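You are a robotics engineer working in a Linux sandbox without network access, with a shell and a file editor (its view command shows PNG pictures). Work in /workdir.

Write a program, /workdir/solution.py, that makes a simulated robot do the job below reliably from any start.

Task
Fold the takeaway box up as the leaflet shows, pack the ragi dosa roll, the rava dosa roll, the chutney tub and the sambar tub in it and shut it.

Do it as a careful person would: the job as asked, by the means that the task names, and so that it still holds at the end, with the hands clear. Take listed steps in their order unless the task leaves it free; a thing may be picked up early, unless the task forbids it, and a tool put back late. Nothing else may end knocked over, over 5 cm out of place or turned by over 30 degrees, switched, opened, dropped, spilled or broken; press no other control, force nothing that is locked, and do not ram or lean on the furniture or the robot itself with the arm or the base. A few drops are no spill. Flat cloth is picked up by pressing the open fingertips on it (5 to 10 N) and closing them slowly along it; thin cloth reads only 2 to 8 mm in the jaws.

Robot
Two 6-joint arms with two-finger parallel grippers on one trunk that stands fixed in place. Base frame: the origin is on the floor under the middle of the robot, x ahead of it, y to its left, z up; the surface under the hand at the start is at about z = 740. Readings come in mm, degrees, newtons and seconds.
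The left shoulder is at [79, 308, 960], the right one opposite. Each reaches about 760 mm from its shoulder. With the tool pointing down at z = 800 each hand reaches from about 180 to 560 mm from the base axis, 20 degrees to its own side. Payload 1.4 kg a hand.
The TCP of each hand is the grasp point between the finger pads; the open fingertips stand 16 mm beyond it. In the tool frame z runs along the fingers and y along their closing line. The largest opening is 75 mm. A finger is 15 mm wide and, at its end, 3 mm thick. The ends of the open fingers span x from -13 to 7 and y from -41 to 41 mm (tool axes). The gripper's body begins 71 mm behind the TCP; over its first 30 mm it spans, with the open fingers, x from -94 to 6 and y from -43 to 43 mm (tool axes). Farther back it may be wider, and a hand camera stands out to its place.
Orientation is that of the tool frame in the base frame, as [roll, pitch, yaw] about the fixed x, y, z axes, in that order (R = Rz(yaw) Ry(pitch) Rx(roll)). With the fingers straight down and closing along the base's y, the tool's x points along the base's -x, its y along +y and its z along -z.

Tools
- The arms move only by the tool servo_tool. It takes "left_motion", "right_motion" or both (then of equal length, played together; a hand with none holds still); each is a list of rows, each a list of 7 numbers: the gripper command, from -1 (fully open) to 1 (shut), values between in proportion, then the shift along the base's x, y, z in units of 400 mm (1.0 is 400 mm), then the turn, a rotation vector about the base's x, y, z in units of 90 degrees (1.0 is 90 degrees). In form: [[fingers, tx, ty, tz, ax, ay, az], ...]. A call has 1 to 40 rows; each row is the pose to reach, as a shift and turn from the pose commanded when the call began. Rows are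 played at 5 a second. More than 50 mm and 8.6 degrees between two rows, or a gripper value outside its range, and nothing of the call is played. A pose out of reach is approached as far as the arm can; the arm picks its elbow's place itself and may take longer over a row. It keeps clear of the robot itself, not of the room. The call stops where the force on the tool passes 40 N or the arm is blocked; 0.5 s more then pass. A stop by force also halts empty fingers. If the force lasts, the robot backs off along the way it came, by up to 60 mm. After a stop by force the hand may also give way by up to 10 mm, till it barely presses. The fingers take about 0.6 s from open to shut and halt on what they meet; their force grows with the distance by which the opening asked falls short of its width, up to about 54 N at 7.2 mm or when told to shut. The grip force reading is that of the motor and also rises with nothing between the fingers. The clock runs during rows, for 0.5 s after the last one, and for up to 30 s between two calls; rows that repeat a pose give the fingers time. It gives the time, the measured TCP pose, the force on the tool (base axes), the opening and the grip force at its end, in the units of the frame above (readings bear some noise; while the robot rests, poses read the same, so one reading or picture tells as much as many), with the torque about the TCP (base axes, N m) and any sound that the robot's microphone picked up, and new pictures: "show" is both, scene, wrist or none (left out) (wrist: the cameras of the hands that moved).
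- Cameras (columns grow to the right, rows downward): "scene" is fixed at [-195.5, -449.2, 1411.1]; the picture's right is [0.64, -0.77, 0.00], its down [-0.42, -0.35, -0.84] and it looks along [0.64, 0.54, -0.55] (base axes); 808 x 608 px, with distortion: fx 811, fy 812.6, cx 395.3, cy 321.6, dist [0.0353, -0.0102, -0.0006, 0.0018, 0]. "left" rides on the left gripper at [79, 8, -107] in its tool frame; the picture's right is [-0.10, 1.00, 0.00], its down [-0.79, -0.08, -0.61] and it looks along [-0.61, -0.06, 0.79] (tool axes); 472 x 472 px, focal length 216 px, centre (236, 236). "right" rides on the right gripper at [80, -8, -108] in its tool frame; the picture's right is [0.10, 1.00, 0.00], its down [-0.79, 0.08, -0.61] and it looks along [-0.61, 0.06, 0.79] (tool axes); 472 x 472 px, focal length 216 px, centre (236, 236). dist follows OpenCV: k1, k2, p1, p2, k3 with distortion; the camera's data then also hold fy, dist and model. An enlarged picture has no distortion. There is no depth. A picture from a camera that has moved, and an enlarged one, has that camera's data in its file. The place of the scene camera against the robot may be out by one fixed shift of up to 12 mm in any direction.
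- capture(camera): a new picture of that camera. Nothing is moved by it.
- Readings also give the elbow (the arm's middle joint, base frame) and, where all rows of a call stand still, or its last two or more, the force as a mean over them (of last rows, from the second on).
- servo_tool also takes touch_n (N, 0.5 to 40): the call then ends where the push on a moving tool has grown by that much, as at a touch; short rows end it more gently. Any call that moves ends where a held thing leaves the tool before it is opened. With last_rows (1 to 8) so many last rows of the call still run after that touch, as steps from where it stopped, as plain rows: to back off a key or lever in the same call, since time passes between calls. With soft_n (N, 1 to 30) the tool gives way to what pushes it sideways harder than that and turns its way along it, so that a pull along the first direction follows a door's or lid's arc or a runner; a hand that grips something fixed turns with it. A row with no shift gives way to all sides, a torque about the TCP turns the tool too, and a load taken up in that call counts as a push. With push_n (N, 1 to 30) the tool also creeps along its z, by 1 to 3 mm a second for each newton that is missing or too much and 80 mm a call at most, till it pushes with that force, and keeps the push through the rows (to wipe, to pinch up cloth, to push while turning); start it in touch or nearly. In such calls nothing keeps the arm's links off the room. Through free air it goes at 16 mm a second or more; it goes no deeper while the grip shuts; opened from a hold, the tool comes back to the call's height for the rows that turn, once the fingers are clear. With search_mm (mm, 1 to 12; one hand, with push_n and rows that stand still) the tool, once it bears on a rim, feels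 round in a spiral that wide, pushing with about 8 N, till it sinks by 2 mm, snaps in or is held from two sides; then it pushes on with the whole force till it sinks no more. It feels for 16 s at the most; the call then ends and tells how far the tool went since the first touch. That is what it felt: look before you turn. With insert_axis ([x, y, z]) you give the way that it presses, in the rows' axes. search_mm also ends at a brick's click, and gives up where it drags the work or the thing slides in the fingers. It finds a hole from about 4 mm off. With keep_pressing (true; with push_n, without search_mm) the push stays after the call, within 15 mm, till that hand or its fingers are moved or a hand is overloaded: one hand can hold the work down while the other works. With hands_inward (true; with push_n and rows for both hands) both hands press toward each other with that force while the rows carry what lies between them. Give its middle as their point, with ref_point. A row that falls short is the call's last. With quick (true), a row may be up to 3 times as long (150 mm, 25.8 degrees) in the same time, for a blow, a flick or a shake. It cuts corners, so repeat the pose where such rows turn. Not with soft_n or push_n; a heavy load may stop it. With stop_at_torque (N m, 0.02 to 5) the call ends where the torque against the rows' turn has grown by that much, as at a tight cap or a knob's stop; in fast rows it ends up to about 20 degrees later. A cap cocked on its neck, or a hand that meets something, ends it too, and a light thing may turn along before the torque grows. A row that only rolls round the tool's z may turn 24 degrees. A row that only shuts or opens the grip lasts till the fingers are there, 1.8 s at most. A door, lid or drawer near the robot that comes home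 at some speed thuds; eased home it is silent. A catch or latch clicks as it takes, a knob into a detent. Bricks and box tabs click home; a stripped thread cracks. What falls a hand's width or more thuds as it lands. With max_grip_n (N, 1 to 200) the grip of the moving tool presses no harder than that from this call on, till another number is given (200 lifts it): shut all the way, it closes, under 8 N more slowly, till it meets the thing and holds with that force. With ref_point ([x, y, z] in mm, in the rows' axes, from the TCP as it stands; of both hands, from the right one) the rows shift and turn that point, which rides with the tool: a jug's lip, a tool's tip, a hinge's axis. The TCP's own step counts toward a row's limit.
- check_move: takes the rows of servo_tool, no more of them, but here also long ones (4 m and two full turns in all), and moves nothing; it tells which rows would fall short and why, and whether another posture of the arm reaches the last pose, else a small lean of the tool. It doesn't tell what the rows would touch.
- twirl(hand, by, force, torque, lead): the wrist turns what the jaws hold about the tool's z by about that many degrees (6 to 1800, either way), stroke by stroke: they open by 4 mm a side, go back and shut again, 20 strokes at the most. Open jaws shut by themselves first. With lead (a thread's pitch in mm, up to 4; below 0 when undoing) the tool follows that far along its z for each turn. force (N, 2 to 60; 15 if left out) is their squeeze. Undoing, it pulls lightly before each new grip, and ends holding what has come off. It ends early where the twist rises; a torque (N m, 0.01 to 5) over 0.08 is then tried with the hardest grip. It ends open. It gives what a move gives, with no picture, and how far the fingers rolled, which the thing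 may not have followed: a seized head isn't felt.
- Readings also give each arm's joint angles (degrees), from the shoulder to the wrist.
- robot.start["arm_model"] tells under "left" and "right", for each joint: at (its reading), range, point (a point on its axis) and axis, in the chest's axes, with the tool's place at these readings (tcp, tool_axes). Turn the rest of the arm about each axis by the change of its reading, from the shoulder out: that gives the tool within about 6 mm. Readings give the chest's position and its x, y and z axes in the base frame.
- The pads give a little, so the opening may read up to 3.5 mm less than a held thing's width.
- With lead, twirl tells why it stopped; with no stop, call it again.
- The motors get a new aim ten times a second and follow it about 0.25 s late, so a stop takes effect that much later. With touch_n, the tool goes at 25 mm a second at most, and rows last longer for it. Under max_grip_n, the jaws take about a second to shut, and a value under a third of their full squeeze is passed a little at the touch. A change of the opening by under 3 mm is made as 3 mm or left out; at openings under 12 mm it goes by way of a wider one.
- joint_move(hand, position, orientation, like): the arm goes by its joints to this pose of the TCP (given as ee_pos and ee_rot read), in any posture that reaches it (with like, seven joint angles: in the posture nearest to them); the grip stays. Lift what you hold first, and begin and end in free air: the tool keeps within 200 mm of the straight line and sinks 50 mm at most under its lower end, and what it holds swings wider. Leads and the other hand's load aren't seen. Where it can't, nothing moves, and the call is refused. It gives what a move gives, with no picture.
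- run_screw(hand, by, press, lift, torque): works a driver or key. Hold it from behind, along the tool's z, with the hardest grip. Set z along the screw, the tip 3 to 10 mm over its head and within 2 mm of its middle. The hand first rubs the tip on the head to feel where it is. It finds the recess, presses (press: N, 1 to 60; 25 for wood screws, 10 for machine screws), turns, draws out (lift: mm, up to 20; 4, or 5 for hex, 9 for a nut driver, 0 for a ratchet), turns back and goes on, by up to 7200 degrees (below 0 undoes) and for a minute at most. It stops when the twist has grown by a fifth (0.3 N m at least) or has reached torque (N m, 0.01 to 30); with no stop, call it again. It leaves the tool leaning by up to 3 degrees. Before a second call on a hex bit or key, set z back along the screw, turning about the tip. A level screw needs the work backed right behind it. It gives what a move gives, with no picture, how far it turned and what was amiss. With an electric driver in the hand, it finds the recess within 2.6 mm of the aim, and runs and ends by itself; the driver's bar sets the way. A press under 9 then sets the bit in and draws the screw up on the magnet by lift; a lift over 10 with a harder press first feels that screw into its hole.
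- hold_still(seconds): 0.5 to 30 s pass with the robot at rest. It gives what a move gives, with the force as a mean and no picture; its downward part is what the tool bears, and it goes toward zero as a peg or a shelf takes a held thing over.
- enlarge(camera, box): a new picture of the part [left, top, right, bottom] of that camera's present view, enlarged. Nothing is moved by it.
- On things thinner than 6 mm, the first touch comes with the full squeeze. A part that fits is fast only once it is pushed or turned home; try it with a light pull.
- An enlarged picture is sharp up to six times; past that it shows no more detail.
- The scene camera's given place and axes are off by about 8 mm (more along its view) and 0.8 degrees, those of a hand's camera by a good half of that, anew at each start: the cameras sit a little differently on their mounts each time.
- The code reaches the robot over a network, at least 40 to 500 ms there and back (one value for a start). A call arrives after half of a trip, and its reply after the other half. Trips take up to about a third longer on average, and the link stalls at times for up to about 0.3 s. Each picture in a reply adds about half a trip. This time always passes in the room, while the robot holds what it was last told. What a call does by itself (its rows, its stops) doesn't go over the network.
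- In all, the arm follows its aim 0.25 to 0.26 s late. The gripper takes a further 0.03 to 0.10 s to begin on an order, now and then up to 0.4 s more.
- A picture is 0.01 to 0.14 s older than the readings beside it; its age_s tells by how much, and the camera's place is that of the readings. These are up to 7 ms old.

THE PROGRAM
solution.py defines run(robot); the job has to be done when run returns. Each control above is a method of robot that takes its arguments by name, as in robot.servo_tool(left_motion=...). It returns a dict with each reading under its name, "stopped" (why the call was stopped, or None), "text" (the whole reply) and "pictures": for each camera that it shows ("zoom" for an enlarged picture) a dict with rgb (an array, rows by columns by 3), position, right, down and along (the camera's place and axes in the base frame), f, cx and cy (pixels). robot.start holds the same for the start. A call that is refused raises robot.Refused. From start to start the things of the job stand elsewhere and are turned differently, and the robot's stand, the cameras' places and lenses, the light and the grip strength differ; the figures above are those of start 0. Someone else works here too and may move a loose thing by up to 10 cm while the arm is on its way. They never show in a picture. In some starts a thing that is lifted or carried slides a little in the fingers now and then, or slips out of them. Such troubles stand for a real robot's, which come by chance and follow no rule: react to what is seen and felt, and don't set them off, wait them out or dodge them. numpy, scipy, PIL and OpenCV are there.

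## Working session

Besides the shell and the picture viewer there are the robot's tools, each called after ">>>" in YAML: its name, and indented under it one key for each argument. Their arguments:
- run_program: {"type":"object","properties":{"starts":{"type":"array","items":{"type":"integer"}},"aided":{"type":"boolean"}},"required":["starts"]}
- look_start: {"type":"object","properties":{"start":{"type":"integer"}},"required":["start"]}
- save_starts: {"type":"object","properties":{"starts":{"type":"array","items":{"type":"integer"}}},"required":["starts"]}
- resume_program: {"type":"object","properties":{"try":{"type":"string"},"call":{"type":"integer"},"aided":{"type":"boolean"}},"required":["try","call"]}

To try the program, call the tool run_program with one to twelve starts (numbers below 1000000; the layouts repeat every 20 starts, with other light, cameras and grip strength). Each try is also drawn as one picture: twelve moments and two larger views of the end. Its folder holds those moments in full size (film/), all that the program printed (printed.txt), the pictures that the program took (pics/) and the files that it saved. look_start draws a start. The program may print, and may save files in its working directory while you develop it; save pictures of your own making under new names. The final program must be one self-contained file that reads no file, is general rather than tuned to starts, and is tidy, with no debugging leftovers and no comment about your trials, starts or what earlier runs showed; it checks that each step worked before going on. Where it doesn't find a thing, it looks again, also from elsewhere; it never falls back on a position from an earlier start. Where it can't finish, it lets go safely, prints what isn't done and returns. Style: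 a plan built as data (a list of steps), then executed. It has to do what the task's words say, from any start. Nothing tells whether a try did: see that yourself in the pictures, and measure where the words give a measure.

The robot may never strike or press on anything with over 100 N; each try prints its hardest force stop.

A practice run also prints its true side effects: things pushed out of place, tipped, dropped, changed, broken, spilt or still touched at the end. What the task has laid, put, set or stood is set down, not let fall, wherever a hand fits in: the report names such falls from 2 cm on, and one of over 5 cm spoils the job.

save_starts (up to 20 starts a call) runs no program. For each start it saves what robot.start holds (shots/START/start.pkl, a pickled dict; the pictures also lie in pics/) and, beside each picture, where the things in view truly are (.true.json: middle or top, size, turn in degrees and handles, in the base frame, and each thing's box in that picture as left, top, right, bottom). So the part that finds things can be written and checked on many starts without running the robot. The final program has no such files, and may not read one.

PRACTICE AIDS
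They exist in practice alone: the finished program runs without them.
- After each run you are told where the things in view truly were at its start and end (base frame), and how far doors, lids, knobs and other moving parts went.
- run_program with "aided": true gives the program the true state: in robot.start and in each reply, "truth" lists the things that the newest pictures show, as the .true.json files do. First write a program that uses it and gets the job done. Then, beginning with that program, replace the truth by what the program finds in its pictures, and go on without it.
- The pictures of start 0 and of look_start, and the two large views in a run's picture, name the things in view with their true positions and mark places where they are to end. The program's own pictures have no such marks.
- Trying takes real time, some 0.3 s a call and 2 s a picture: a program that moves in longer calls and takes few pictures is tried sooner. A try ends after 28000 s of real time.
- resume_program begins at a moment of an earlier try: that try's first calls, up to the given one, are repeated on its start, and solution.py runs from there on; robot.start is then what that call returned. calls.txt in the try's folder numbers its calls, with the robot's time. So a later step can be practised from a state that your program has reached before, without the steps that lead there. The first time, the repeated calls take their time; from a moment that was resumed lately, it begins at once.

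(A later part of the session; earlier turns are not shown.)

```bash
cd /workdir && cat s/e_cell.py s/g_plan.py
```

```text
# ------------------------------------------------------------ the workplace

GOOD = 14.0  # margin with which a planned move counts as safe
STAND = 165.0  # the robot's stand reaches out this far over the table
UNSEEN = 530.0  # the hands go no farther out before the table has been seen
SWEEPS = (0, 60, -50)  # how far to the side the hands look the table over, time after time
SURE = 0.6  # how well a picture has to bear the box out


def fan(leans, azimuths=range(0, 360, 30), cameras=range(0, 360, 30)):
    """Tool axes that point down, or lean from that, in every direction."""
    ways = [(0, 0)] * (0 in leans) + [(lean, a) for lean in leans if lean for a in azimuths]
    lean, azimuth, camera = np.array([(*way, c) for way in ways for c in cameras], float).T
    return aim(mix(-UP, heading(azimuth), lean), heading(camera)), lean


class Cell:
    """The robot, and what it knows of the table before it."""

    def __init__(self, robot):
        self.robot, self.arms = robot, Arms(robot)
        self.box, self.level, self.table_edge = None, TABLE, 0.0
        self.things, self.packed = {}, {}  # those on the table, and the (u, v, turn) of those in the box
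        self.fixtures = np.array(list(itertools.product([UNSEEN], range(-700, 701, 20), TABLE + np.arange(0, 360, 20))))
        self.mirrored = False  # whether the blank lay with its front wall to the right
        self.cameras = {}  # each hand's tint and mount
        self.retries = 0  # how often the present piece of work has been tried in vain
        self.doubted = set()  # parts on which the last try broke off
        self.unfit = []  # hands and postures that have just failed to serve
        self.last_had = np.zeros(3)  # where to look first for a thing that is neither among those on the table nor in the box

    def contents(self, box=None):
        box = box or self.box
        return {name: Thing(name, *box.at(u, v)[:2], box.yaw + yaw, TABLE + CARD) for name, (u, v, yaw) in self.packed.items()}

    def loads(self):
        return {**self.things, **self.contents()}

    def forget(self, name, place):
        self.things.pop(name, None), self.packed.pop(name, None)
        self.last_had = np.r_[place[:2], TABLE]

    def clutter(self, *without):
        """Points on all that is neither the box nor in it."""
        return np.vstack([self.fixtures] + [thing.points for name, thing in self.things.items() if name not in without])

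    def tree(self, box=None, without=()):
        box_points = [] if box is None else [box.points(without)]
        return cKDTree(np.vstack([self.clutter()] + box_points))

    def travel(self, hand, tip, R, width):
        self.arms.travel(hand, tip, R, width, self.tree(self.box), self.level)

    def park(self, *hands):
        for hand in hands or HANDS:
            if norm(self.arms.sent(hand)[0] - PARKED[hand][0]) > 5:
                self.travel(hand, *PARKED[hand], self.arms.jaws[hand])

    def vantage(self, hand, points, wanted, distances=(300, 360, 420), camera=180):
        """Bring a hand's camera to where it sees these points along a wanted direction; False if it can't."""
        R = np.tile(fan((0, 10, 20, 30, 40, 50), range(0, 360, 20))[0], (len(distances), 1, 1))
        distance = np.repeat(distances, len(R) // len(distances))
        sight = mix(R[..., 2], -R[..., 0], 11)
        eyes = (points.min(axis=0) + points.max(axis=0)) / 2 - times(distance, sight)
        tips = eyes - R @ CAMERA
        balls, margin = body(hand, tips, R, OPEN)
        tree = cKDTree(np.vstack([self.tree(self.box).data, points]))
        room = np.minimum(arm_gap(balls, self.arms.balls(OTHER[hand])), clearance(balls, tree) - 15)
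        margin = np.minimum(np.minimum(margin, room), tips[:, 2] - self.level - 60)
        x, y, z = np.moveaxis((points[::len(points) // 80 + 1] - eyes[:, None]) @ R, -1, 0)
        shown = ((x < 0.14 * z) & (x > -0.55 * z) & (np.abs(y) < 0.8 * z - 0.6 * x)).mean(axis=1)
        score = 80 * shown - 40 * norm(sight - wanted) + 4 * R[..., 0] @ heading(camera) - 0.08 * distance
        best = np.argmax(score + 10 * np.minimum(margin, 15))
        if margin[best] > 5:
            self.arms.travel(hand, tips[best], R[best], OPEN, tree, self.level)
        return margin[best] > 5

    def picture(self, hand):
        picture = self.robot.capture(camera=hand)["pictures"][hand]
        return picture, hand, self.arms.joints(hand), self.arms.balls(OTHER[hand])

    def look(self, hand):
        return View(*self.picture(hand), *self.cameras[hand])

    def sweep(self, offset):
        """Pictures of the whole table."""
        pictures = []
        for hand, s in zip(HANDS, (1, -1)):
            self.park(OTHER[hand])
            for x, y in ((560, 430 + offset), (290, 430 + offset), (290, 110 + offset), (560, 110 + offset)):
                row = np.linspace([x, s * y - 300, TABLE], [x, s * y + 300, TABLE], 21)
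                if self.vantage(hand, row, unit(row[10] - [230, s * (0.8 * y + 30), 1120]), (340 + 0.2 * x,)):
                    pictures.append(self.picture(hand))
        self.park()
        return pictures

    def explore(self, offset):
        """Find the blank, the things and the leaflet, and learn from the blank how cameras and joints are off."""
        self.box, pictures, views = None, self.sweep(offset), []
        for hand in HANDS:
            tint = tint_of([picture for picture, by, _, _ in pictures if by == hand])
            own = [picture for picture in pictures if picture[1] == hand]
            mounts = np.array([View(*picture, tint, np.zeros(3)).mount_error() for picture in own])
            self.cameras[hand] = tint, np.ma.median(np.ma.masked_invalid(mounts), axis=0).filled(0)
            views += [View(*picture, *self.cameras[hand]) for picture in own]
        card = [(from_above(views, lambda view: view.card - 0.5, TABLE), stencil(420, blank_shape))]
        guess, found = match(card, range(0, 360, 5))[0], []
        for place in (guess, match(card, guess[2] + np.arange(150, 211, 5))[0]):
            box = calibrate(Box(*place, TABLE), views)
            found.append((likeness(box, views), box))
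        self.box = calibrate(max(found, key=lambda pair: pair[0])[1], views)
        self.take_stock(views)
        for hand, s in zip(HANDS, (1, -1)):
            for azimuth, camera in ((-90, 90), (-20, 270)):
                if self.vantage(hand, self.box.points(), mix(-UP, heading(s * azimuth), 35), (280, 320), s * camera):
                    views.append(self.look(hand))
            self.park(hand)
        self.box = calibrate(self.box, views)
        if min(fits(self.box, view) for view in views) < SURE:
            raise Trouble("the pictures do not agree on where the blank lies")
        self.take_stock(views)

    def take_stock(self, views):
        missing = [name for name in LOOKS if not self.spot(name, views, 0.43)]
        known = np.vstack([self.box.points()] + [thing.points for thing in self.things.values()])
        self.table_edge, self.fixtures = read_table(views, known)
        if missing:
            raise Trouble(f"the {missing[0]} is not to be seen")

    def spot(self, name, views, least=0.5, within=np.inf):
        """Note where the pictures show a thing, on the table or in the box; False if they don't."""
        known = self.loads()
        taken = [known[other].foot[:2] for other in known if other != name and "platter" not in (name, other)]
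        place, score = spot(name, views, taken)
        note("spot", name[:4], place, round(float(score), 2), quiet=True)
        if score < least or norm(place[:2] - self.last_had[:2]) > within:
            return False
        box, platter = self.box, self.things.get("platter")
        u, v, _ = (np.r_[place[:2], TABLE] - box.origin) @ np.column_stack([box.U, box.V, UP])
        self.things.pop(name, None), self.packed.pop(name, None)
        if abs(u) < SIDE_U and abs(v) < END_V and box.angles["inner wall"] > 60:
            self.packed[name] = u, v, place[2] - box.yaw
        else:
            on_platter = name != "platter" and platter and norm(place[:2] - platter.foot[:2]) < 70
            self.things[name] = Thing(name, *place, TABLE + (4 if on_platter else 0))
        return True

    def seek(self, name):
        """Look for a thing from above: where it was last had, then all over the table."""
        points = self.last_had + 110 * heading(np.arange(0, 360, 30))
        for hand in sorted(HANDS, key=lambda hand: norm(self.last_had - SHOULDER[hand])):
            found = self.vantage(hand, points, -UP, (290, 340)) and self.spot(name, [self.look(hand)], within=190)
            self.park(hand)
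            if found:
                return
        for offset in SWEEPS:
            if self.spot(name, [View(*picture, *self.cameras[picture[1]]) for picture in self.sweep(offset)], 0.43):
                return
        raise Trouble(f"the {name} is not to be seen")

    def survey(self, loose=(), former=None, thorough=False):
        """Look the box over from both sides, and from farther off if it is not as expected or things went wrong.

        former: the box before the last piece of work, which may have come to nothing.
        """
        guesses, views = [self.box] + ([former.moved(*self.box.place)] if former else []), []
        for distances, lean in (((300, 360, 420), 30), ((440,), 12), ((400,), 45)):
            for hand in HANDS:
                toward = unit((self.box.origin - SHOULDER[hand]) * [0.4, 1, 0])
                if self.vantage(hand, np.vstack([box.points() for box in guesses]), mix(-UP, toward, lean), distances):
                    views.append(self.look(hand))
                self.park(hand)
            if thorough and lean == 30:
                continue
            self.box = find_again(guesses, views, loose)
            note_box("survey", self, views)
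            support = [fits(self.box, view) for view in views] or [0]
            if min(support) > 0.75:
                break
            locked = min(guesses[0].angles[name] for name in FRONT_CREASES) > 75
            guesses, loose = guesses + [self.box], [*loose, *(LID_CREASES if locked else ALL_CREASES)]
        if np.mean(support) < SURE + 0.05:
            self.box = guesses[0]
            raise Trouble("the box cannot be made out")
        for name in PLACES:
            if self.box.angles["back wall"] > 25 and self.box.angles["lid"] < 50:
                self.spot(name, views)

    def confirm(self, hand, *loose, held=None, sure=SURE):
        """See from where a hand stands now just how the box lies to it."""
        for _ in range(2):
            fit, box, bias = self.recognise(self.look(hand), loose, held)
            if fit >= sure - 0.04 * min(self.retries, 4) and norm(box.origin - self.box.origin) < 30:
                self.box, self.arms.bias[hand] = box, bias
                return
            self.arms.go(hand, (None,), rest=4, carrying=held is not None)
        self.unfit.append((hand, self.arms.command[hand]))
        raise Trouble("the box is not where it was")

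    def recognise(self, view, loose, held):
        """How well the box fits one picture, the box so fitted, and the error of the camera's place."""
        others = [thing.points for thing in self.contents().values() if self.box.angles["lid"] < 50]
        view.hide(np.vstack(others + [view.eye if held is None else held]), 10)
        found = []
        for sprung in [[]] + [[{name: self.box.angles[name] + np.arange(-27, 10, 3)} for name in loose]] * bool(loose):
            view.shift(-view.error)
            box = refine(scan(self.box, [view], sprung), [view], (12, 9, 7, 5, 4, 3), dict.fromkeys(loose, 4.0), drift=10)
            note_box("confirm", self, [view], box)
            found.append((fits(box, view) - 0.08 * len(found), box, view.error[3:]))
            if found[0][0] > 0.75:
                break
        return max(found, key=lambda option: option[0])

    def retreat(self):
        """Let go, take both hands away from whatever they are at, and park them."""
        arms, tree = self.arms, self.tree(self.box)
        for hand in sorted(HANDS, key=lambda hand: -arms.pose(hand)[0][2]):
            tip, R = arms.pose(hand)
            gripping = arms.grip(hand) > 1 and arms.width(hand) > 0.8
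            width = min(arms.width(hand) + 26 * gripping, OPEN)
            ways = unit([-R[:, 2], UP - R[:, 2], UP, *(UP + heading(a) for a in range(0, 360, 45))])
            balls, margin = body(hand, tip + times([[25], [50], [75]], ways), R * np.ones((3, len(ways), 1, 1)), width)
            room = np.minimum(clearance(balls, tree), arm_gap(balls, arms.balls(OTHER[hand]))).clip(max=25).mean(axis=0)
            if not gripping and clearance(body(hand, tip, R, width)[0], tree) > 40 and tip[2] > self.level + 60:
                continue
            for way in ways[np.argsort(-room - 3 * np.minimum(margin.min(axis=0), 0) + np.arange(len(ways)).clip(max=3) * 2)][:4]:
                with contextlib.suppress(Trouble):
                    arms.go(hand, (arms.pose(hand)[0], R, width), step=15, rest=3, max_grip_n=200)
                    arms.go(hand, (tip + 75 * way,), step=15)
                    break
        for hand in HANDS * 2:
            with contextlib.suppress(Trouble):
                self.park(hand)
        while self.unfit:
            hand, posture = self.unfit.pop()
            BARRED[hand].append(posture)

    def free(self, box, poses):
        """Room round the box at each of these (x, y, yaw), and whether the table bears it there."""
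        local = (box.points()[::5] - box.origin) @ np.column_stack([box.U, box.V, UP])
        x, y, yaw = np.asarray(poses, float).T
        tree, room = self.tree(), np.full(len(x), 30.0)
        for u, v, z in local:
            points = np.c_[x + u * cos(yaw) - v * sin(yaw), y + u * sin(yaw) + v * cos(yaw), np.full(len(x), self.level + z)]
            room = np.minimum.reduce([room, tree.query(points, distance_upper_bound=30)[0], points[:, 0] - STAND + 60 * (z < 15)])
        borne = x - SIDE_U * np.abs(cos(yaw)) - END_V * np.abs(sin(yaw)) - self.table_edge + 30
        return np.minimum(room, borne)


def judge(hand, tips, R, widths, forces, tree):
    """Balls that a hand sweeps in a piece of work, as it is and as it is commanded, and its least margin."""
    balls, margin = body(hand, tips, R, widths)
    aimed, aimed_margin = body(hand, *pushing(hand, tips, R, forces), widths)
    least = min(margin.min(), aimed_margin.min() + 8, clearance(balls, tree).min() * 2)
    return np.concatenate([balls, aimed]), least


class Hold:
    """One hand's shut fingers pressing the box to the table, or standing as a stop for it, while the other works."""
    AXES, LEANS = fan((0, 15, 28, 40))
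    HOVER = 85

    def __init__(self, cell, box, hand, spots, work, weight, later=(), push=0 * UP, facing=0 * UP):
        """facing: for a stop, the way from it to the box."""
        self.cell, self.hand, self.weight, self.box, self.aside = cell, hand, weight, box, -10 * facing
< truncated 2 characters >      tips = np.repeat(box.at(*np.transpose(spots), CARD * (1 - norm(facing))), len(self.AXES), axis=0)
        R = np.tile(self.AXES, (len(spots), 1, 1))
        tips += times(overhang(R), UP)
        balls = body(hand, tips, R, 0)[0]
        over = np.maximum(balls[..., 2] - cell.level - WALL - CARD, 0)
        girth = np.sqrt(np.maximum(RADII ** 2 - over ** 2, 0))
        back = np.maximum(overhang(R, facing), np.max(((balls - tips[:, None]) @ facing + girth) * (girth > 0), axis=1))
        tips -= times(back, facing)
        cost = np.tile(self.LEANS, len(spots)) * 0.3 + np.repeat(np.arange(len(spots)), len(self.AXES))
        cost += 0.4 * back * norm(facing)
        balls, margin = body(hand, tips, R, 0)
        self.margin = -100.0
        keep = margin > 0
        if not keep.any():
            return
        tips, R, cost, balls, margin = tips[keep], R[keep], cost[keep], balls[keep], margin[keep]
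        aimed_tips, aimed_R = pushing(hand, tips, R, -weight * UP - push)
        aimed, aimed_margin = body(hand, aimed_tips, aimed_R, 0)
        tree = cKDTree(np.vstack([cell.clutter()] + [state.points(without=("base",)) for state in (box, *later)]))
        margin = np.minimum(margin + 10, aimed_margin + 15)
        for lift in (45, self.HOVER):
            margin = np.minimum(margin, 3 * body(hand, tips + self.aside + UP * lift, R, 0)[1] + 3)
        for sweep in (balls, aimed):
            margin[margin > 0] = np.minimum(margin[margin > 0], arm_gap(sweep[margin > 0], work) + 10)
        for lift in (0, 30, 60, self.HOVER):
            room = clearance(balls[margin > 0] + self.aside + UP * lift, tree, True)
            margin[margin > 0] = np.minimum(margin[margin > 0], 2 * room)
        best = np.argmax(np.minimum(margin, 26) - cost - 0.12 * norm(aimed_tips - tips) - 100 * (margin <= 0))
        self.margin, self.tip, self.R = margin[best], tips[best], R[best]

    def against(self, push):
        """The row that holds the box against the other hand's push."""
        return pushing(self.hand, self.tip, self.R, -self.weight * UP - 0.6 * push * [1, 1, 0])

    def down(self, sure=SURE):
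        cell, hand = self.cell, self.hand
        cell.travel(hand, self.tip + self.aside + UP * self.HOVER, self.R, 0)
        cell.confirm(hand, sure=sure)
        shift, spin = self.box.change_to(cell.box)
        tip = spin @ self.tip + shift
        cell.arms.go(hand, (tip + self.aside + UP * 40,), (tip + self.aside + UP * 8,), (tip + UP * 8,), step=16)
        cell.arms.go(hand, pushing(hand, tip - UP * 2, self.R, -7 * UP), step=5, rest=1)
        self.tip = cell.arms.pose(hand)[0]
        cell.arms.go(hand, self.against(0 * UP), step=8)

    def off(self):
        self.cell.park(OTHER[self.hand])
        tip = self.cell.arms.pose(self.hand)[0]
        self.cell.arms.go(self.hand, (tip, self.R), (tip + UP * 8,), (tip + self.aside + UP * 10,),
                          (tip + self.aside + UP * self.HOVER,), step=16)


class Lane:
    """The upright plane across a crease, in which a hand pushes a panel over: x runs inward, z up."""

    def __init__(self, cell, hand, crease, inward, camera):
        self.cell, self.hand, self.crease, self.inward = cell, hand, crease, inward
        self.camera, self.hold = camera, None
        self.drag = 0.0  # the push that it takes to lower the hand through free air

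    def point(self, x, z):
        return self.crease + times(x, self.inward) + times(z, UP)

    def pose(self, x, z, lean, width, finger=-1):
        """The hand's pose with its outer (-1) or inner (1) finger at a point."""
        R = aim(mix(-UP, self.inward, lean), self.camera * np.cross(self.inward, UP))
        return self.point(x, z) - times(finger * width / 2, mix(self.inward, UP, lean)), R

    def judge(self, rows, tree):
        """Rate rows of (x, z, lean, opening, push inward, push up)."""
        x, z, lean, width, push, lift = np.array(rows, float).T
        return judge(self.hand, *self.pose(x, z, lean, width), width, times(push, self.inward) + times(lift, UP), tree)

    def finger(self, finger=-1):
        tip, R = self.cell.arms.pose(self.hand)
        return tip + finger * R[:, 1] * np.sign(R[:, 1] @ self.inward) * self.cell.arms.width(self.hand) / 2

    def where(self, finger=-1):
        offset = self.finger(finger) - self.crease
        return np.array([offset @ self.inward, offset[2]])

    def felt(self, finger=-1):
        force = self.cell.arms.force(self.hand, self.finger(finger))
        return np.array([force @ self.inward, force[2] + self.drag])

    def stroke(self, rows, finger=-1, step=9, rest=0, **options):
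        """Go through rows of (x, z, lean, opening, push inward, push up) in one go."""
        forces = [self.inward * row[4] + UP * (row[5] - self.drag) for row in rows]
        paths = {self.hand: [(*pushing(self.hand, *self.pose(*row[:4], finger), force, self.point(*row[:2])), row[3])
                             for row, force in zip(rows, forces)]}
        if self.hold:
            paths[self.hold.hand] = [self.hold.against(force) for force in forces]
        self.cell.arms.move(paths, step, rest, **options)
        trace(self, finger)

    def put(self, x, z, lean, width, force=(0, 0), **options):
        self.stroke([(x, z, lean, width, *force)], **options)

    def track(self, x, z, lean, width, least, most, finger=-1, rest=0):
        """Go to a point, making up for the force met so far, within bounds."""
        self.put(x, z, lean, width, np.clip(self.felt(finger), least, most), finger=finger, rest=rest)

    def feel_table(self, x, lean, width):
        """Lower the outer finger to the table, and count heights from there."""
        below = overhang(self.pose(x, 0, lean, width)[1]) * (width == 0)
        self.put(x, below + 23, lean, width, step=20)
        readings = []
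        for z in below + np.arange(18, -17, -2):
            self.put(x, z, lean, width, rest=1)
            readings.append((self.where()[1] - z, -self.felt()[1]))
            lag, push = readings[-1] - np.median(readings, axis=0)
            if lag > 1.3 and push > 3:
                break
        self.crease = self.crease + UP * (self.where()[1] - below)
        self.drag = np.median(readings, axis=0)[1]


class WallGrip:
    """A hand gripping a standing wall, to shift or tilt the box by it."""

    def __init__(self, cell, box, hands, walls, motion, work=None):
        """motion: the turns and shifts, as (R, t), that the box is to go through."""
        self.cell, self.margin, best = cell, -100.0, -1e9
        turns, shifts = map(np.array, zip(*motion))
        for wall, along in walls:
            _, crease, away, _ = PANELS[wall]
            flat = np.add(crease, np.multiply(away, 28)) + along * np.abs(away[::-1])
            tip = box.on(wall, flat) if wall != "front wall" else box.at(along, -EAR_V, 27)
            line = box.U * away[1] - box.V * away[0]
            tree = cell.tree(box, without=(wall, "wall top", "inner wall") if wall == "front wall" else (wall,))
            for hand, camera, lean in itertools.product(hands, (1, -1), (0, 15, -15, 30, -30)):
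                R = aim(mix(-UP, line, lean), camera * line)
                before, margin = body(hand, tip - np.outer((0, 30, 65), R[:, 2]), R * np.ones((3, 1, 1)), 44)
                balls, on_way = body(hand, turns @ tip + shifts, turns @ R, 10)
                after = body(hand, turns[-1] @ (tip - 60 * R[:, 2]) + shifts[-1], turns[-1] @ R, 30)[1]
                margin = min(margin.min(), on_way.min(), after)
                if margin < 0:
                    continue
                others = body(OTHER[hand], *PARKED[OTHER[hand]], OPEN)[0] if work is None else work
                margin = min(margin + 5, arm_gap(balls, others).min() + 10, 2 * clearance(before, tree).min() + 10)
                score = min(margin, 30) - 0.25 * abs(lean) - 0.02 * abs(along)
                if score > best:
                    best, self.margin, self.hand, self.tip, self.R, self.box = score, margin, hand, tip, R, box
                    self.thickness = 9 if wall == "front wall" else CARD

    def take(self):
        cell, hand = self.cell, self.hand
        cell.travel(hand, self.tip - 65 * self.R[:, 2], self.R, 44)
        cell.confirm(hand)
        shift, spin = self.box.change_to(cell.box)
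        self.tip, self.R = spin @ self.tip + shift, spin @ self.R
        cell.arms.go(hand, (self.tip - 50 * self.R[:, 2], self.R), (self.tip,), step=25)
        cell.arms.go(hand, (None, None, 0), rest=3)
        if not 0.8 < cell.arms.width(hand) < self.thickness + 4:
            raise Trouble("the wall is not in the jaws")

    def let_go(self):
        tip, R = self.cell.arms.sent(self.hand)
        self.cell.arms.go(self.hand, (tip, R, 32), rest=2)
        self.cell.arms.go(self.hand, (tip - 65 * R[:, 2],), step=25)



# ---------------------------------------------------------------- the plan

# A step works on its parts, in the order that suits the hands, till each one's progress has reached the aim.
# If that fails in so many tries, the least will do. place: where the box had best stand, front wall to the left.
# undone: tells whether later work has spoilt the step, so that it has to be done again.
Step = collections.namedtuple("Step", "what work parts progress aim least tries place undone", defaults=[lambda cell: False])
SETBACKS = 5  # how often the plan may go back


def angle(cell, name):
    return cell.box.angles[name]


def ear_folded(cell, name):
    return angle(cell, name) - 3 * ("back" in name)


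def back_caught(cell):
    """The lid has bent while the back wall stayed down: that wall is caught under an ear that is short of square."""
    return angle(cell, "back wall") < 20 and angle(cell, "lid") > 45 and min(angle(cell, ear) for ear in panels("back ear")) < 85


def front_rolled(cell, name):
    rolled = min(cell.box.angles[crease] + 15 * (crease != "front wall") for crease in FRONT_CREASES)
    return rolled if cell.arms.clicks >= 2 else min(rolled, 82)


def back_raised(cell, name):
    return min(cell.box.angles["back wall"], cell.box.angles["lid"] + 12)


def back_fell(cell):
    return angle(cell, "back wall") < 20 and not cell.packed


def wing_folded(cell, name):
    """A fold that broke off counts for less; once the flap is folded, it is in the way of any further grip."""
    return angle(cell, name) - 8 * (name in cell.doubted) + 15 * (angle(cell, "lid flap") > 45)


def lid_lowered(cell, name):
    angles = cell.box.angles
    allowance = 10 * (lid_turn(cell.box) > 143)  # so far down, a wing is hard to see, and splayed wide unless it is inside
    return min(angles["back wall"] + 8, angles["lid"] + 36, *(angles[name] + allowance for name in WINGS))


def lid_sprang_up(cell):
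    return lid_turn(cell.box) < 160 and lid_lowered(cell, "lid") < 76


def lid_shut(cell, name):
    total = lid_turn(cell.box)
    allowance = np.clip(6 * (total - 171), 20, 45)  # the lower the lid, the flatter what is left outside has to lie
    return min(total - 90, *(cell.box.angles[name] + allowance for name in ("lid flap", *WINGS)))


def packed(cell, name):
    return -misplacement(cell, name)


def panels(ending):
    return [name for name in NAMES if name.endswith(ending)]


PLAN = [
    Step("stand the side walls up", SideFold, panels("side"), angle, 84, 78, 9, (390, 40, 170)),
    Step("fold the four ears in", ear_fold, panels("ear"), ear_folded, 82, 76, 7, (390, 40, 180), back_caught),
    Step("roll the front wall over the ears", FrontFold, ["front wall"], front_rolled, 84, 80, 8, (390, 40, 180)),
    Step("raise the back wall and the lid", BackFold, ["back wall"], back_raised, 32, 18, 5, (390, 100, 180), back_fell),
    Step("fold the lid's wings", wing_fold, WINGS, wing_folded, 69, 52, 7, (365, 0, 270)),
    Step("fold the lid's flap", flap_fold, ["lid flap"], angle, 60, 50, 7, (365, 0, 270)),
    *(Step(f"pack the {name}", pack, [name], packed, -11, -22, 7, (365, 0, 270)) for name in PLACES),
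    Step("lower the lid, wings inside", Lower, ["lid"], lid_lowered, 83, 80, 7, (385, 0, 268), lid_sprang_up),
    Step("shut the lid, flap inside", Shut, ["lid"], lid_shut, 87, 84, 7, None),
]


def carry_out(cell, index):
    """Do a step of the plan, looking at the box after each try; tells with which step to go on."""
    step = PLAN[index]
    tries = dict.fromkeys(step.parts, step.tries)
    BARRED.update({hand: [] for hand in HANDS})
    while todo := [part for part in step.parts if tries[part] and step.progress(cell, part) < step.aim]:
        def best_work(box):
            return max(((step.work(cell, box, part), part) for part in todo), key=lambda pair: pair[0].margin)

        work, part, former, troubled = None, todo[0], cell.box, False
        note_state(cell, step.what)
        try:
            cell.retries = step.tries - tries[part]
            work, part = arrange(cell, best_work, step.place)
            cell.retries = step.tries - tries[part]
            work.run()
            cell.doubted.discard(part)
            cell.park()
        except Trouble as trouble:
            print(f"{part}: {trouble}")
            troubled = True
            cell.doubted.add(part)
            cell.retreat()
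        tries[part] -= 1
        try:
            cell.survey(work.loose if work else (), former, troubled or tries[part] < step.tries - 2)
        except Trouble as trouble:
            print(f"looking at the box: {trouble}")
            cell.retreat()
            cell.survey(work.loose if work else (), former, True)
        if part in PLACES and part not in cell.loads():
            cell.seek(part)
        note(f"{cell.arms.reading['t']:.0f}s", AB(part), f"{step.progress(cell, part):.0f}", *([f"({TRUTH[part]['now']:.0f})"] if "now" in TRUTH.get(part, {}) else []), same_line=True)
        for earlier in range(index):
            if PLAN[earlier].undone(cell):
                return earlier
    cell.doubted.clear()
    if min(step.progress(cell, part) for part in step.parts) < step.least:
        raise Trouble("it did not come out as it should")
    return index + 1


def run(robot):
    cell, done, setbacks = Cell(robot), 0, 0
    try:
        for offset in SWEEPS:
            try:
                cell.explore(offset)
                break
            except Trouble as trouble:
                print(f"looking round: {trouble}")
                cell.retreat()
        else:
            raise Trouble("the things of the job were not found")
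        cell.mirrored = abs(wrap(cell.box.yaw)) < 90
        while done < len(PLAN):
            before, done = done, carry_out(cell, done)
            setbacks += done < before
            if setbacks > SETBACKS:
                raise Trouble("the work keeps coming undone")
        print("The box is folded, packed and shut.")
    except Trouble as trouble:
        cell.retreat()
        print(f"Stopped, as {trouble}. Not done: " + "; ".join(step.what for step in PLAN[done:]))
```

```bash
cd /workdir && sed -n 1,420p s/f_ops.py
```

```text
# ----------------------------------------------------------- moving the box

def glide(box, goal, lags=(1, 1, 1)):
    """Poses (x, y, yaw) from where the box stands to a goal; what has a greater lag changes later on the way."""
    change = np.array([*(goal[:2] - box.origin[:2]), wrap(goal[2] - box.yaw)])
    count = int(max(norm(change[:2]) / 18, abs(change[2]) / 5) * max(lags) ** 0.5) + 2
    return box.place + np.linspace(0, 1, count)[:, None] ** lags * change


def way_round(cell, box, goal, least, straight):
    """The lags of a glide that leaves the box so much room, or None."""
    for lags in [(1, 1, 1)] + [(4, 1, 4), (1, 1, 4), (4, 1, 1), (4, 4, 1), (1, 4, 1), (1, 4, 4)] * (not straight):
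        if cell.free(box, glide(box, goal, lags)).min() >= least:
            return lags
    return None


class Carry:
    """Slide the box over the table by one of its standing walls."""

    def __init__(self, cell, box, goal, lags):
        self.cell, self.goal, self.lags = cell, goal, lags
        walls = [(f"{side} side", v) for side in SIDES.values() for v in (0, -35, 35) if box.angles[f"{side} side"] > 65]
        if box.angles["inner wall"] > 80:
            walls += [("front wall", u) for u in (0, -35, 35)]
        motion = [box.change_to(box.moved(*pose))[::-1] for pose in glide(box, goal, lags)]
        self.grip = WallGrip(cell, box, HANDS, walls, motion)
        self.margin = self.grip.margin

    def run(self):
        cell, grip = self.cell, self.grip
        grip.take()
        changes = [cell.box.change_to(cell.box.moved(*pose)) for pose in glide(cell.box, self.goal, self.lags)]
        cell.arms.go(grip.hand, *((spin @ grip.tip + shift + UP, spin @ grip.R) for shift, spin in changes), rest=1)
        cell.box = cell.box.moved(*self.goal)
        grip.let_go()


class Drag:
    """Slide the flat blank over the table under the fingertips; it cannot be turned this way."""
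    WEIGHT = 12.0

    def __init__(self, cell, box, goal):
        self.cell, self.goal, self.shift = cell, goal, np.array([*(goal[:2] - box.origin[:2]), 0])
        self.tip = box.at(0, 60, CARD)
        R, lean = fan((0, 15, 28))
        options = []
        for hand in HANDS:
            margin = np.minimum.reduce([body(hand, self.tip + offset + UP * z, R, 0)[1]
                                        for offset in (0, self.shift) for z in (-10, 90)])
            score = np.minimum(margin, 40) - 0.5 * lean
            options.append((score.max(), margin[np.argmax(score)], hand, R[np.argmax(score)]))
        _, self.margin, self.hand, self.R = max(options, key=lambda option: option[0])

    def run(self):
        cell, arms, hand = self.cell, self.cell.arms, self.hand
        cell.travel(hand, self.tip + UP * 90, self.R, 0)
        cell.confirm(hand)
        arms.go(hand, (self.tip + UP * 8,), step=20)
        arms.go(hand, pushing(hand, self.tip - UP * 2, self.R, -5 * UP), step=5, rest=1)
        start = arms.pose(hand)[0]
        force = self.WEIGHT * (0.45 * unit(self.shift) - UP)
        shares = np.linspace(0, 1, int(norm(self.shift) / 14) + 2)
        arms.go(hand, pushing(hand, start, self.R, -self.WEIGHT * UP),
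                *(pushing(hand, start + self.shift * k, self.R, force) for k in shares), step=15, rest=1)
        end = arms.pose(hand)[0]
        cell.box = cell.box.moved(*(cell.box.origin + end - start)[:2], cell.box.yaw)
        arms.go(hand, (end, self.R), (end + UP * 10,), (end + UP * 90,), step=16)


def arrange(cell, plan, wanted):
    """Plan a piece of work, after bringing the box as near to a wanted (x, y, yaw) as suits it."""
    for attempt in range(4):
        box, poses, cost = cell.box, cell.box.place[None], [0]
        flat = max(box.angles["left side"], box.angles["right side"]) < 65
        least = min(15, cell.free(box, poses)[0] - 2)
        if wanted is not None:
            x, y, yaw = (wanted[0], -wanted[1], 180 - wanted[2]) if cell.mirrored else wanted
            yaws = [box.yaw] if flat else yaw + np.arange(-50, 51, 10)
            others = np.array(list(itertools.product(x + np.arange(-80, 121, 20), y + np.arange(-240, 241, 20), yaws)))
            poses = np.vstack([poses, others[cell.free(box, others) > max(least, 8)]])
            cost = np.hypot(norm((poses[:, :2] - [x, y]) * [1.5, 1]), 3 * wrap(poses[:, 2] - yaw))
            cost[0] -= 60 + 100 * attempt
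        best = (0, None, None, None)
        for rank, index in enumerate(np.argsort(cost)[:500]):
            if rank > 160 and best[0] > 5:
                break
            work, part = plan(box.moved(*poses[index]))
            margin, shift = work.margin + (4 if index == 0 else 0), None
            if index and margin > best[0]:
                lags = way_round(cell, box, poses[index], min(least, 6), flat)
                if lags is None:
                    continue
                shift = Drag(cell, box, poses[index]) if flat else Carry(cell, box, poses[index], lags)
                margin = min(margin, shift.margin + 6)
            if margin > best[0]:
                best = (margin, work, part, shift)
            if margin >= GOOD:
                break
        margin, work, part, shift = best
        note("arrange", part, box.place, float(margin), shift and shift.goal, quiet=True)
        if work is None and any(BARRED.values()):
            BARRED.update({hand: [] for hand in HANDS})
            continue
        if work is None:
            break
        if shift:
            shift.run()
            cell.park()
        if not (shift and flat):
            return work, part
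        cell.survey()
    raise Trouble("there is no place for the box where the hands can do this")


# ----------------------------------------------------------------- folding

class SideFold:
    """Pry a side wall off the table by its edge and press it right over, so that it springs back upright."""
    KEY_ROWS = [(-62, 90, 8, OPEN, 0, 0), (-62, 0, 8, OPEN, 0, 0), (-52, 0, 8, OPEN, 13, 0), (-30, 35, 8, OPEN, 9, 0),
                (0, 45, 8, 40, 6, 0), (46, 15, 8, 25, 4, -20)]

    def __init__(self, cell, box, name):
        self.cell, self.name, self.margin = cell, name, -100.0
        s = self.s = signs(name)[0]
        self.ears = [f"{SIDES[s]} {end} ear" for end in ENDS.values()]
        self.loose = [{name: range(0, 111, 4)}] + [{ear: range(-80, 31, 5)} for ear in self.ears]
        tree, options = cell.tree(), []
        for hand, v, camera in itertools.product(HANDS, (0, -25, 25, -50, 50), (1, -1)):
            lane = Lane(cell, hand, box.at(s * SIDE_U, v), -s * box.U, camera)
            work, margin = lane.judge(self.KEY_ROWS, tree)
            on_table = lane.point(-75, 0)[0] - cell.table_edge
            options.append((min(margin, on_table + 10), v, lane, work))
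        for margin, v, lane, work in sorted(options, key=lambda option: -min(option[0], 40))[:6]:
            if margin <= max(self.margin, 0):
                continue
            holder = OTHER[lane.hand]
            toward = np.sign((SHOULDER[holder] - box.origin) @ box.V)
            spots = [(s * u, v + toward * dv) for u, dv in ((0, 30), (0, 42), (-12, 42), (0, 54)) if abs(v + toward * dv) < 85]
            hold = Hold(cell, box, holder, spots, work, 20, push=lane.inward * 8)
            if min(margin, hold.margin) > self.margin:
                self.margin, self.lane, self.hold, self.v = min(margin, hold.margin), lane, hold, v
            if self.margin > 28:
                break

    def press_edge(self, angle, push):
        """Bring the pad against the wall's edge; tells where that edge is."""
        lane = self.lane
        height, down = max(WALL * sin(angle) - 9, 0), -3 * (angle < 10)
        lane.stroke([(-WALL * cos(angle) - 12, height + z, 8, OPEN, 0, down) for z in (3, 0)], step=14, rest=1)
        lane.put(-WALL * cos(angle), height, 8, OPEN, (3, down))
        for share in (0.55, 1):
            x = lane.where()[0]
            deeper = 1.2 * (angle < 10 and x > -WALL - 7)  # the pad is to bite at the very bottom of the edge
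            lane.put(x, height - deeper, 8, OPEN, (push * share, down), step=14)
            if lane.where()[0] > 16 - WALL * cos(angle):
                self.back_off()
                raise Trouble("the finger rode over the wall's edge")
        return lane.where()[0]

    def back_off(self):
        x, z = self.lane.where()
        self.lane.stroke([(x, z + 3, 8, OPEN, 0, 0), (-67, max(z + 3, 20), 8, OPEN, 0, 0)], step=20)

    def pry(self):
        """A brisk lift by friction, after which the edge stays clear of the table."""
        push = (13, 16, 11)[self.cell.retries % 3]
        x = self.press_edge(0, push)
        rows = [(x + WALL * (1 - cos(a)), WALL * sin(a), 8, OPEN, push, lift) for a, lift in ((5, 3), (13, 3), (22, 2), (30, 1))]
        self.lane.stroke(rows + rows[-1:] + [(x, 27, 8, OPEN, 0, 0), (-66, 22, 8, OPEN, 0, 0)], step=22)

    def lift(self, start):
        """Carry the edge up by friction till the wall is steep enough to be pushed."""
        lane = self.lane
        x = self.press_edge(start, 12)
        for before, angle in itertools.pairwise([start] + [a for a in (25, 42) if a > start]):
            lane.put(lane.where()[0] + WALL * (cos(before) - cos(angle)), WALL * sin(angle) - 8, 8, OPEN, (12, 0))
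            if lane.where()[0] > x + WALL * (cos(start) - cos(angle)) + 28:
                self.back_off()
                raise Trouble("the finger slipped off the wall's edge")

    def run(self):
        cell, lane = self.cell, self.lane
        self.hold.down()
        cell.travel(lane.hand, *lane.pose(-62, 90, 8, OPEN), OPEN)
        cell.confirm(lane.hand)
        lane.crease, lane.inward, lane.hold = cell.box.at(self.s * SIDE_U, self.v), -self.s * cell.box.U, self.hold
        lane.feel_table(-64, 8, OPEN)
        angle = cell.box.angles[self.name]
        if angle < 7:
            self.pry()
            angle = 9
        if angle < 42:
            self.lift(angle)
        for a in (55, 75, 95, 112, 126):
            lane.track(-44 * cos(a) - 1.5, 44 * sin(a), 8, OPEN if a < 80 else 40, (0, -4), (9, 2))
        for x, z in ((36, 33), (43, 26), (46, 19), (46, 14), (46, 14)):
            lane.track(x, z, 8, 25, (2, -20), (4, 0))
        for a in (150, 125, 105, 88):
            lane.put(-45 * cos(a) - 3, 45 * sin(a) + 2, 8, 25)
        lane.put(-12, 46, 8, 45)
        lane.put(-12, 90, 8, 45, step=25)
        cell.box = cell.box.folded({self.name: 90, **dict.fromkeys(self.ears, -40)})
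        self.hold.off()


class GripFold:
    """Grip a panel, turn it far over its crease, bring it back to square and let go."""

    def __init__(self, cell, box, name, goal, grips, schedules, spots, weight):
        """grips: (point, tool axes) on the flat panel; schedules: first and last angles of the other creases."""
        self.cell, self.name, self.margin = cell, name, -100.0
        self.loose = [{other: box.angles[other] + np.arange(-24, 25, 4) for other in schedules[0]}]
        start, clutter, options = box.angles[name], cell.tree(), []
        worth_it = min(max(start + 60, 1.8 * start + 14), goal - 7)  # a crease springs back by nearly a half
        for schedule, ahead in itertools.product(schedules, (0, 14)):
            angles = np.r_[np.arange(start + ahead, goal - 4, 8), goal]
            states = [{other: first + (last - first) * k for other, (first, last) in schedule.items()} | {name: angle}
                      for angle, k in zip(angles, np.linspace(0, 1, len(angles)))]
            frames = self.frames(box, states)
            for hand, grip in itertools.product(HANDS, grips):
                tips, R = self.poses(frames, grip)
                balls, margin = body(hand, tips, R, CARD)
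                before, ready = body(hand, tips[0] - np.outer((0, 50), R[0, :, 2]), R[[0, 0]], 48)
                margin = np.minimum.accumulate(np.minimum(margin + 8, 2 * clearance(balls, clutter)))
                count = np.sum(margin > GOOD) - 1
                if ready.min() > 4 and count > 2 and angles[count - 1] > worth_it:
                    least = min(margin[count], ready.min() + 10)
                    score = angles[count - 1] + min(least, 30) - 0.3 * ahead
                    options.append((score, least, hand, grip, states[:count], np.concatenate([balls[:count + 1:2], before])))
        for _, margin, hand, grip, states, work in sorted(options, key=lambda option: -option[0])[:5]:
            hold = Hold(cell, box, OTHER[hand], spots, work, weight, [box.folded(states[1]), box.folded(states[-1])])
            if min(margin, hold.margin) > self.margin:
                self.margin, self.hand, self.grip, self.states, self.hold = min(margin, hold.margin), hand, grip, states, hold
            if self.margin >= GOOD:
                break

    def frames(self, box, states):
        """The panel as it stands now, turned as in the first state; then the panel in each state."""
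        frames = [box.folded(state).frame(self.name) for state in states]
        return [(*box.frame(self.name), frames[0][1])] + [(shift, axes, axes) for shift, axes in frames]

    @staticmethod
    def poses(frames, grip):
        shifts, axes, facing = map(np.array, zip(*frames))
        return shifts + axes[..., :2] @ grip[0], facing @ grip[1]

    def way(self, states):
        return list(zip(*self.poses(self.frames(self.cell.box, states), self.grip)))

    def run(self):
        cell, arms, hand, name = self.cell, self.cell.arms, self.hand, self.name
        settled = max(0.62 * (self.states[-1][name] - 12), self.states[0][name])
        self.loose.append({name: np.arange(-60 if name.endswith("ear") else -24, min(settled + 23, 121), 4)})
        self.hold.down()
        tip, R = self.way(self.states)[0]
        cell.travel(hand, tip - 50 * R[:, 2], R, 48)
        cell.confirm(hand, *self.states[0])
        over, first, *way = self.way(self.states)
        arms.go(hand, over, (None, None, 16), first, step=18, rest=1)
        arms.go(hand, (None, None, 0), rest=3)
        if not 0.8 < arms.width(hand) < 7:
            raise Trouble(f"the {name} is not in the jaws")
        note(name, hand, self.states[0], self.states[-1], self.margin, true_angles(), quiet=True)
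        arms.go(hand, *way, step=15, rest=8)
        note("  top", arms.width(hand), true_angles(), quiet=True)
        back = [state for state in self.states[::-1] if state[name] > settled + 3]
        back.append({**(back or self.states)[-1], name: settled})
        way = self.way(back)[1:]
        arms.go(hand, *way, step=15)
        arms.go(hand, (None, None, 30), rest=3)
        tip, R = way[-1]
        arms.go(hand, (tip - 55 * R[:, 2],), step=20)
        cell.box = cell.box.folded({name: settled})
        self.hold.off()


def ear_fold(cell, box, name):
    s, t = signs(name)
    down = np.array([-s, 0.0, 0])
    grips = [(np.array([s * (SIDE_U + 32), t * (EAR_V + 40 + 4 * camera)]), aim(down, np.array([0, t * camera, 0.0])))
             for camera in (1, -1)]
    spots = [(s * u, t * v) for u, v in ((0, -20), (-25, -20), (0, -50), (-30, -50), (-40, 30))]
    return GripFold(cell, box, name, 163, grips, [{f"{SIDES[s]} side": (90, 90)}], spots, 12)


def wing_fold(cell, box, name):
    s = signs(name)[0]
    out, down = np.array([s, 0.0, 0]), np.array([0, -1.0, 0])
    grips = [(np.array([s * (WING_U + 33), 296.0]), aim(mix(down, -out, slant), camera * out))
             for camera, slant in ((1, 20), (1, 30), (-1, 5))]
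    a, b = box.angles["back wall"], box.angles["lid"]
    schedules = [{"back wall": (a + first, a + last), "lid": (b + first / 2, b + last / 2)}
                 for first, last in ((0, 0), (0, 20), (14, 20), (14, 36))]
    spots = [(-s * u, v) for u, v in ((40, -30), (55, -50), (20, -55), (55, 0))]
    return GripFold(cell, box, name, 150, grips, schedules, spots, 16)


def flap_fold(cell, box, name):
    down, across = np.array([0, -1.0, 0]), np.array([1.0, 0, 0])
    grips = [(np.array([camera * u, FLAP_V + 22]), aim(mix(down, across, -0.6 * camera * u), camera * across))
             for camera in (1, -1) for u in (0, 25, 40)]  # off the middle, the fingers' broad side faces away from the wing
    a, b = box.angles["back wall"], box.angles["lid"]
    schedules = [{"back wall": (a + first, a + 7 - last), "lid": (b + first / 2, b - 7 - last / 2)}
                 for first in (0, 20) for last in (4, 10)]
    spots = [(u, v) for u in (-55, 55) for v in (-50, 0, 50)]
    return GripFold(cell, box, name, 124, grips, schedules, spots, 18)


class FrontFold:
    """Raise the front wall, roll the inner wall over the ears and press its tabs home."""
    KEY_ROWS = [(-135, 60, 50, 0, 0, 0), (-135, 8, 50, 0, 0, 0), (-60, 24, 50, 0, 6, 0), (-3, 48, 35, 0, 6, 0),
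                (-30, 45, 35, 52, 4, -6), (0, 22, 0, 30, 8, -8), (0, 11, 0, 30, 8, -15), (3, 54, 0, 0, 0, -22)]
    RAISING = [(-84, 23, 50), (-72, 21, 50), (-60, 16, 50), (-50, 15, 50), (-42, 17, 50), (-36, 28, 47), (-28, 36, 43),
               (-19, 41, 38), (-11, 45, 35), (-7, 48, 35)]
    ROLLING = [(-8, 64, 35, 0), (0, 82, 35, 20), (10, 83, 35, 52), (20, 78, 35, 52), (28, 68, 33, 52), (32, 57, 30, 52),
               (32, 46, 26, 50), (28, 36, 21, 43)]
    STRADDLING = [(-4, 44, 35, 62), (-4, 36, 30, 54), (-4, 28, 26, 48), (-4, 22, 21, 43)]
    loose = [FRONT_CREASES]

    def __init__(self, cell, box, name):
        self.cell, self.margin = cell, -100.0
        tree = cell.tree()
        tipped = turn(box.U, -2.5)
        raised = [(np.eye(3), 0 * UP), (tipped, box.origin - tipped @ box.origin + UP * 38)]
        for hand, u, camera in itertools.product(HANDS, (0, -20, 20), (1, -1)):
            lane = Lane(cell, hand, box.at(u, -END_V), box.V, camera)
            work, margin = lane.judge(self.KEY_ROWS, tree)
            margin = min(margin, 30 - abs(u) / 4)
            if margin <= max(self.margin, 0):
                continue
            hold = Hold(cell, box, OTHER[hand], [(u, v) for v in (20, 35, 50, 65)], work, 18, push=box.V * 6)
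            walls = [(f"{side} side", v) for side in SIDES.values() for v in (-30, 10)]
            grip = WallGrip(cell, box, [OTHER[hand]], walls, raised, work[:3])
            if min(margin, hold.margin, grip.margin) > self.margin:
                self.margin, self.lane, self.u = min(margin, hold.margin, grip.margin), lane, u
                self.hold, self.grip = hold, grip

    def get_under(self):
        """Slip the finger under the front, and tell how far; if that lies flat, the other hand lifts the box for it."""
        cell, lane, grip = self.cell, self.lane, self.grip
        front = np.vstack([cell.box.on(name, PANEL_POINTS[name]) for name in FRONT_CREASES]) - lane.crease
        end = front[np.argmin(front @ lane.inward)]
        entry, flat = min(end @ lane.inward, -104) + 14 + 4 * cell.retries, end[2] < 18
        lane.feel_table(-135, 50, 0)
        level = (0, lane.drag)  # on a level path nothing holds the hand up
        lane.put(-135, 9, 50, 0, level)
        if flat:
            grip.take()
            tipped = turn(cell.box.U, -2.5) @ grip.R
            cell.arms.go(grip.hand, (grip.tip + UP * 38, tipped), step=10, rest=1)
            lane.stroke([(entry, z, 50, 0, *level) for z in (10, 7)], step=15)
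            cell.arms.go(grip.hand, (grip.tip + UP * 9, tipped), step=8)
            grip.let_go()
        before = cell.box
        self.hold.down(sure=SURE / 2 if flat else SURE)  # the box may be propped up on the finger
        shift, spin = before.change_to(cell.box)
        lane.crease, lane.inward = spin @ lane.crease + shift, spin @ lane.inward
        if not flat:
            lane.put(entry, 9, 50, 0, level, step=15)
        return entry

    def raise_wall(self, entry, width):
        lane = self.lane
        lane.hold = self.hold
        if width:
            lane.stroke([(entry - 10, 42, 50, opening, 0, 0) for opening in (0, width)], step=15, rest=2)
        for x, z, lean in [(entry + 5, 17, 50)] + [row for row in self.RAISING if row[0] > entry + 9]:
            lane.track(x, z, lean, width, (2, -2), (9, 6))
            if lane.felt()[0] > (12.5 if x < -55 else 19):  # farther in, the tip has to slip past a crease
                lane.put(*lane.where(), lean, width)
                raise Trouble("the finger jams against the front")
        lane.hold = None

    def run(self):
        cell, lane = self.cell, self.lane
        cell.travel(lane.hand, *lane.pose(-135, 60, 50, 0), 0)
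        cell.confirm(lane.hand)
        lane.crease, lane.inward = cell.box.at(self.u, -END_V), cell.box.V
        if cell.box.angles["wall top"] + cell.box.angles["inner wall"] < 60:
            self.raise_wall(self.get_under(), 0)
            for row in self.ROLLING:
                lane.track(*row, (0, -9), (4, 1), finger=1)
        else:  # a front that has been rolled before falls back unless the outer finger stays on it
            self.raise_wall(self.get_under(), OPEN)
            for row in self.STRADDLING:
                lane.track(*row, (3, -9), (7, 1))
        for z, lean, width in ((22, 14, 36), (22, 4, 31), (17, 0, 30), (13, 0, 30), (13, 0, 30)):
            lane.track(-3, z, lean, width, (5, -22), (7, -4), rest=1)
        for width in (22, 14, 0, 0):
            with contextlib.suppress(Trouble):  # the jolt as the tabs scrape past the floor may stop a move
                lane.put(-2, max(lane.where()[1], 13), 0, width, (4, -3), rest=2)
        if cell.arms.width(lane.hand) > 12:
            raise Trouble("the inner wall does not go down")
        x, z = lane.where() + [cell.arms.width(lane.hand) / 2, 0]
        for sunk, squeeze in enumerate((28, 20, 14, 10)):
            if cell.arms.clicks < 2:
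                lane.put(x, z - sunk, 0, 0, (0, -19), rest=2, max_grip_n=squeeze)
        lane.put(x, z, 0, 0)
        lane.put(x - 11, 13, 0, 22, rest=2, max_grip_n=200)
        lane.put(x - 11, 75, 0, 22, step=20)
        lane.put(x, 75, 0, 0, rest=2)
        lane.put(x, 55, 0, 0)
        for push in (5, 12, 18):
            lane.put(x, max(lane.where()[1], 48), 0, 0, (0, -push), rest=2)
        lane.put(x, 62, 0, 0)
        lane.put(x, 100, 0, 0, step=25)
        note("clicks", cell.arms.clicks, quiet=True)
        if cell.arms.clicks >= 2:
            self.loose = ()
        cell.box = cell.box.folded(dict.fromkeys([*FRONT_CREASES, "left front ear", "right front ear"], 90))
        self.hold.off()


class BackFold:
    """Tilt the tray, set a finger under the lid near its hinge and lower the tray; then push the lid on over."""
    TILT, REACH = 40, 112
    APPROACH = [(-335, 90, 50), (-265, 100, 60), (-190, 115, 68)]
    RAISING = [(40, 36, 72), (32, 42, 70), (22, 48, 68), (11, 54, 66), (0, 60, 62), (0, 72, 58), (0, 84, 55), (0, 95, 52)]
```

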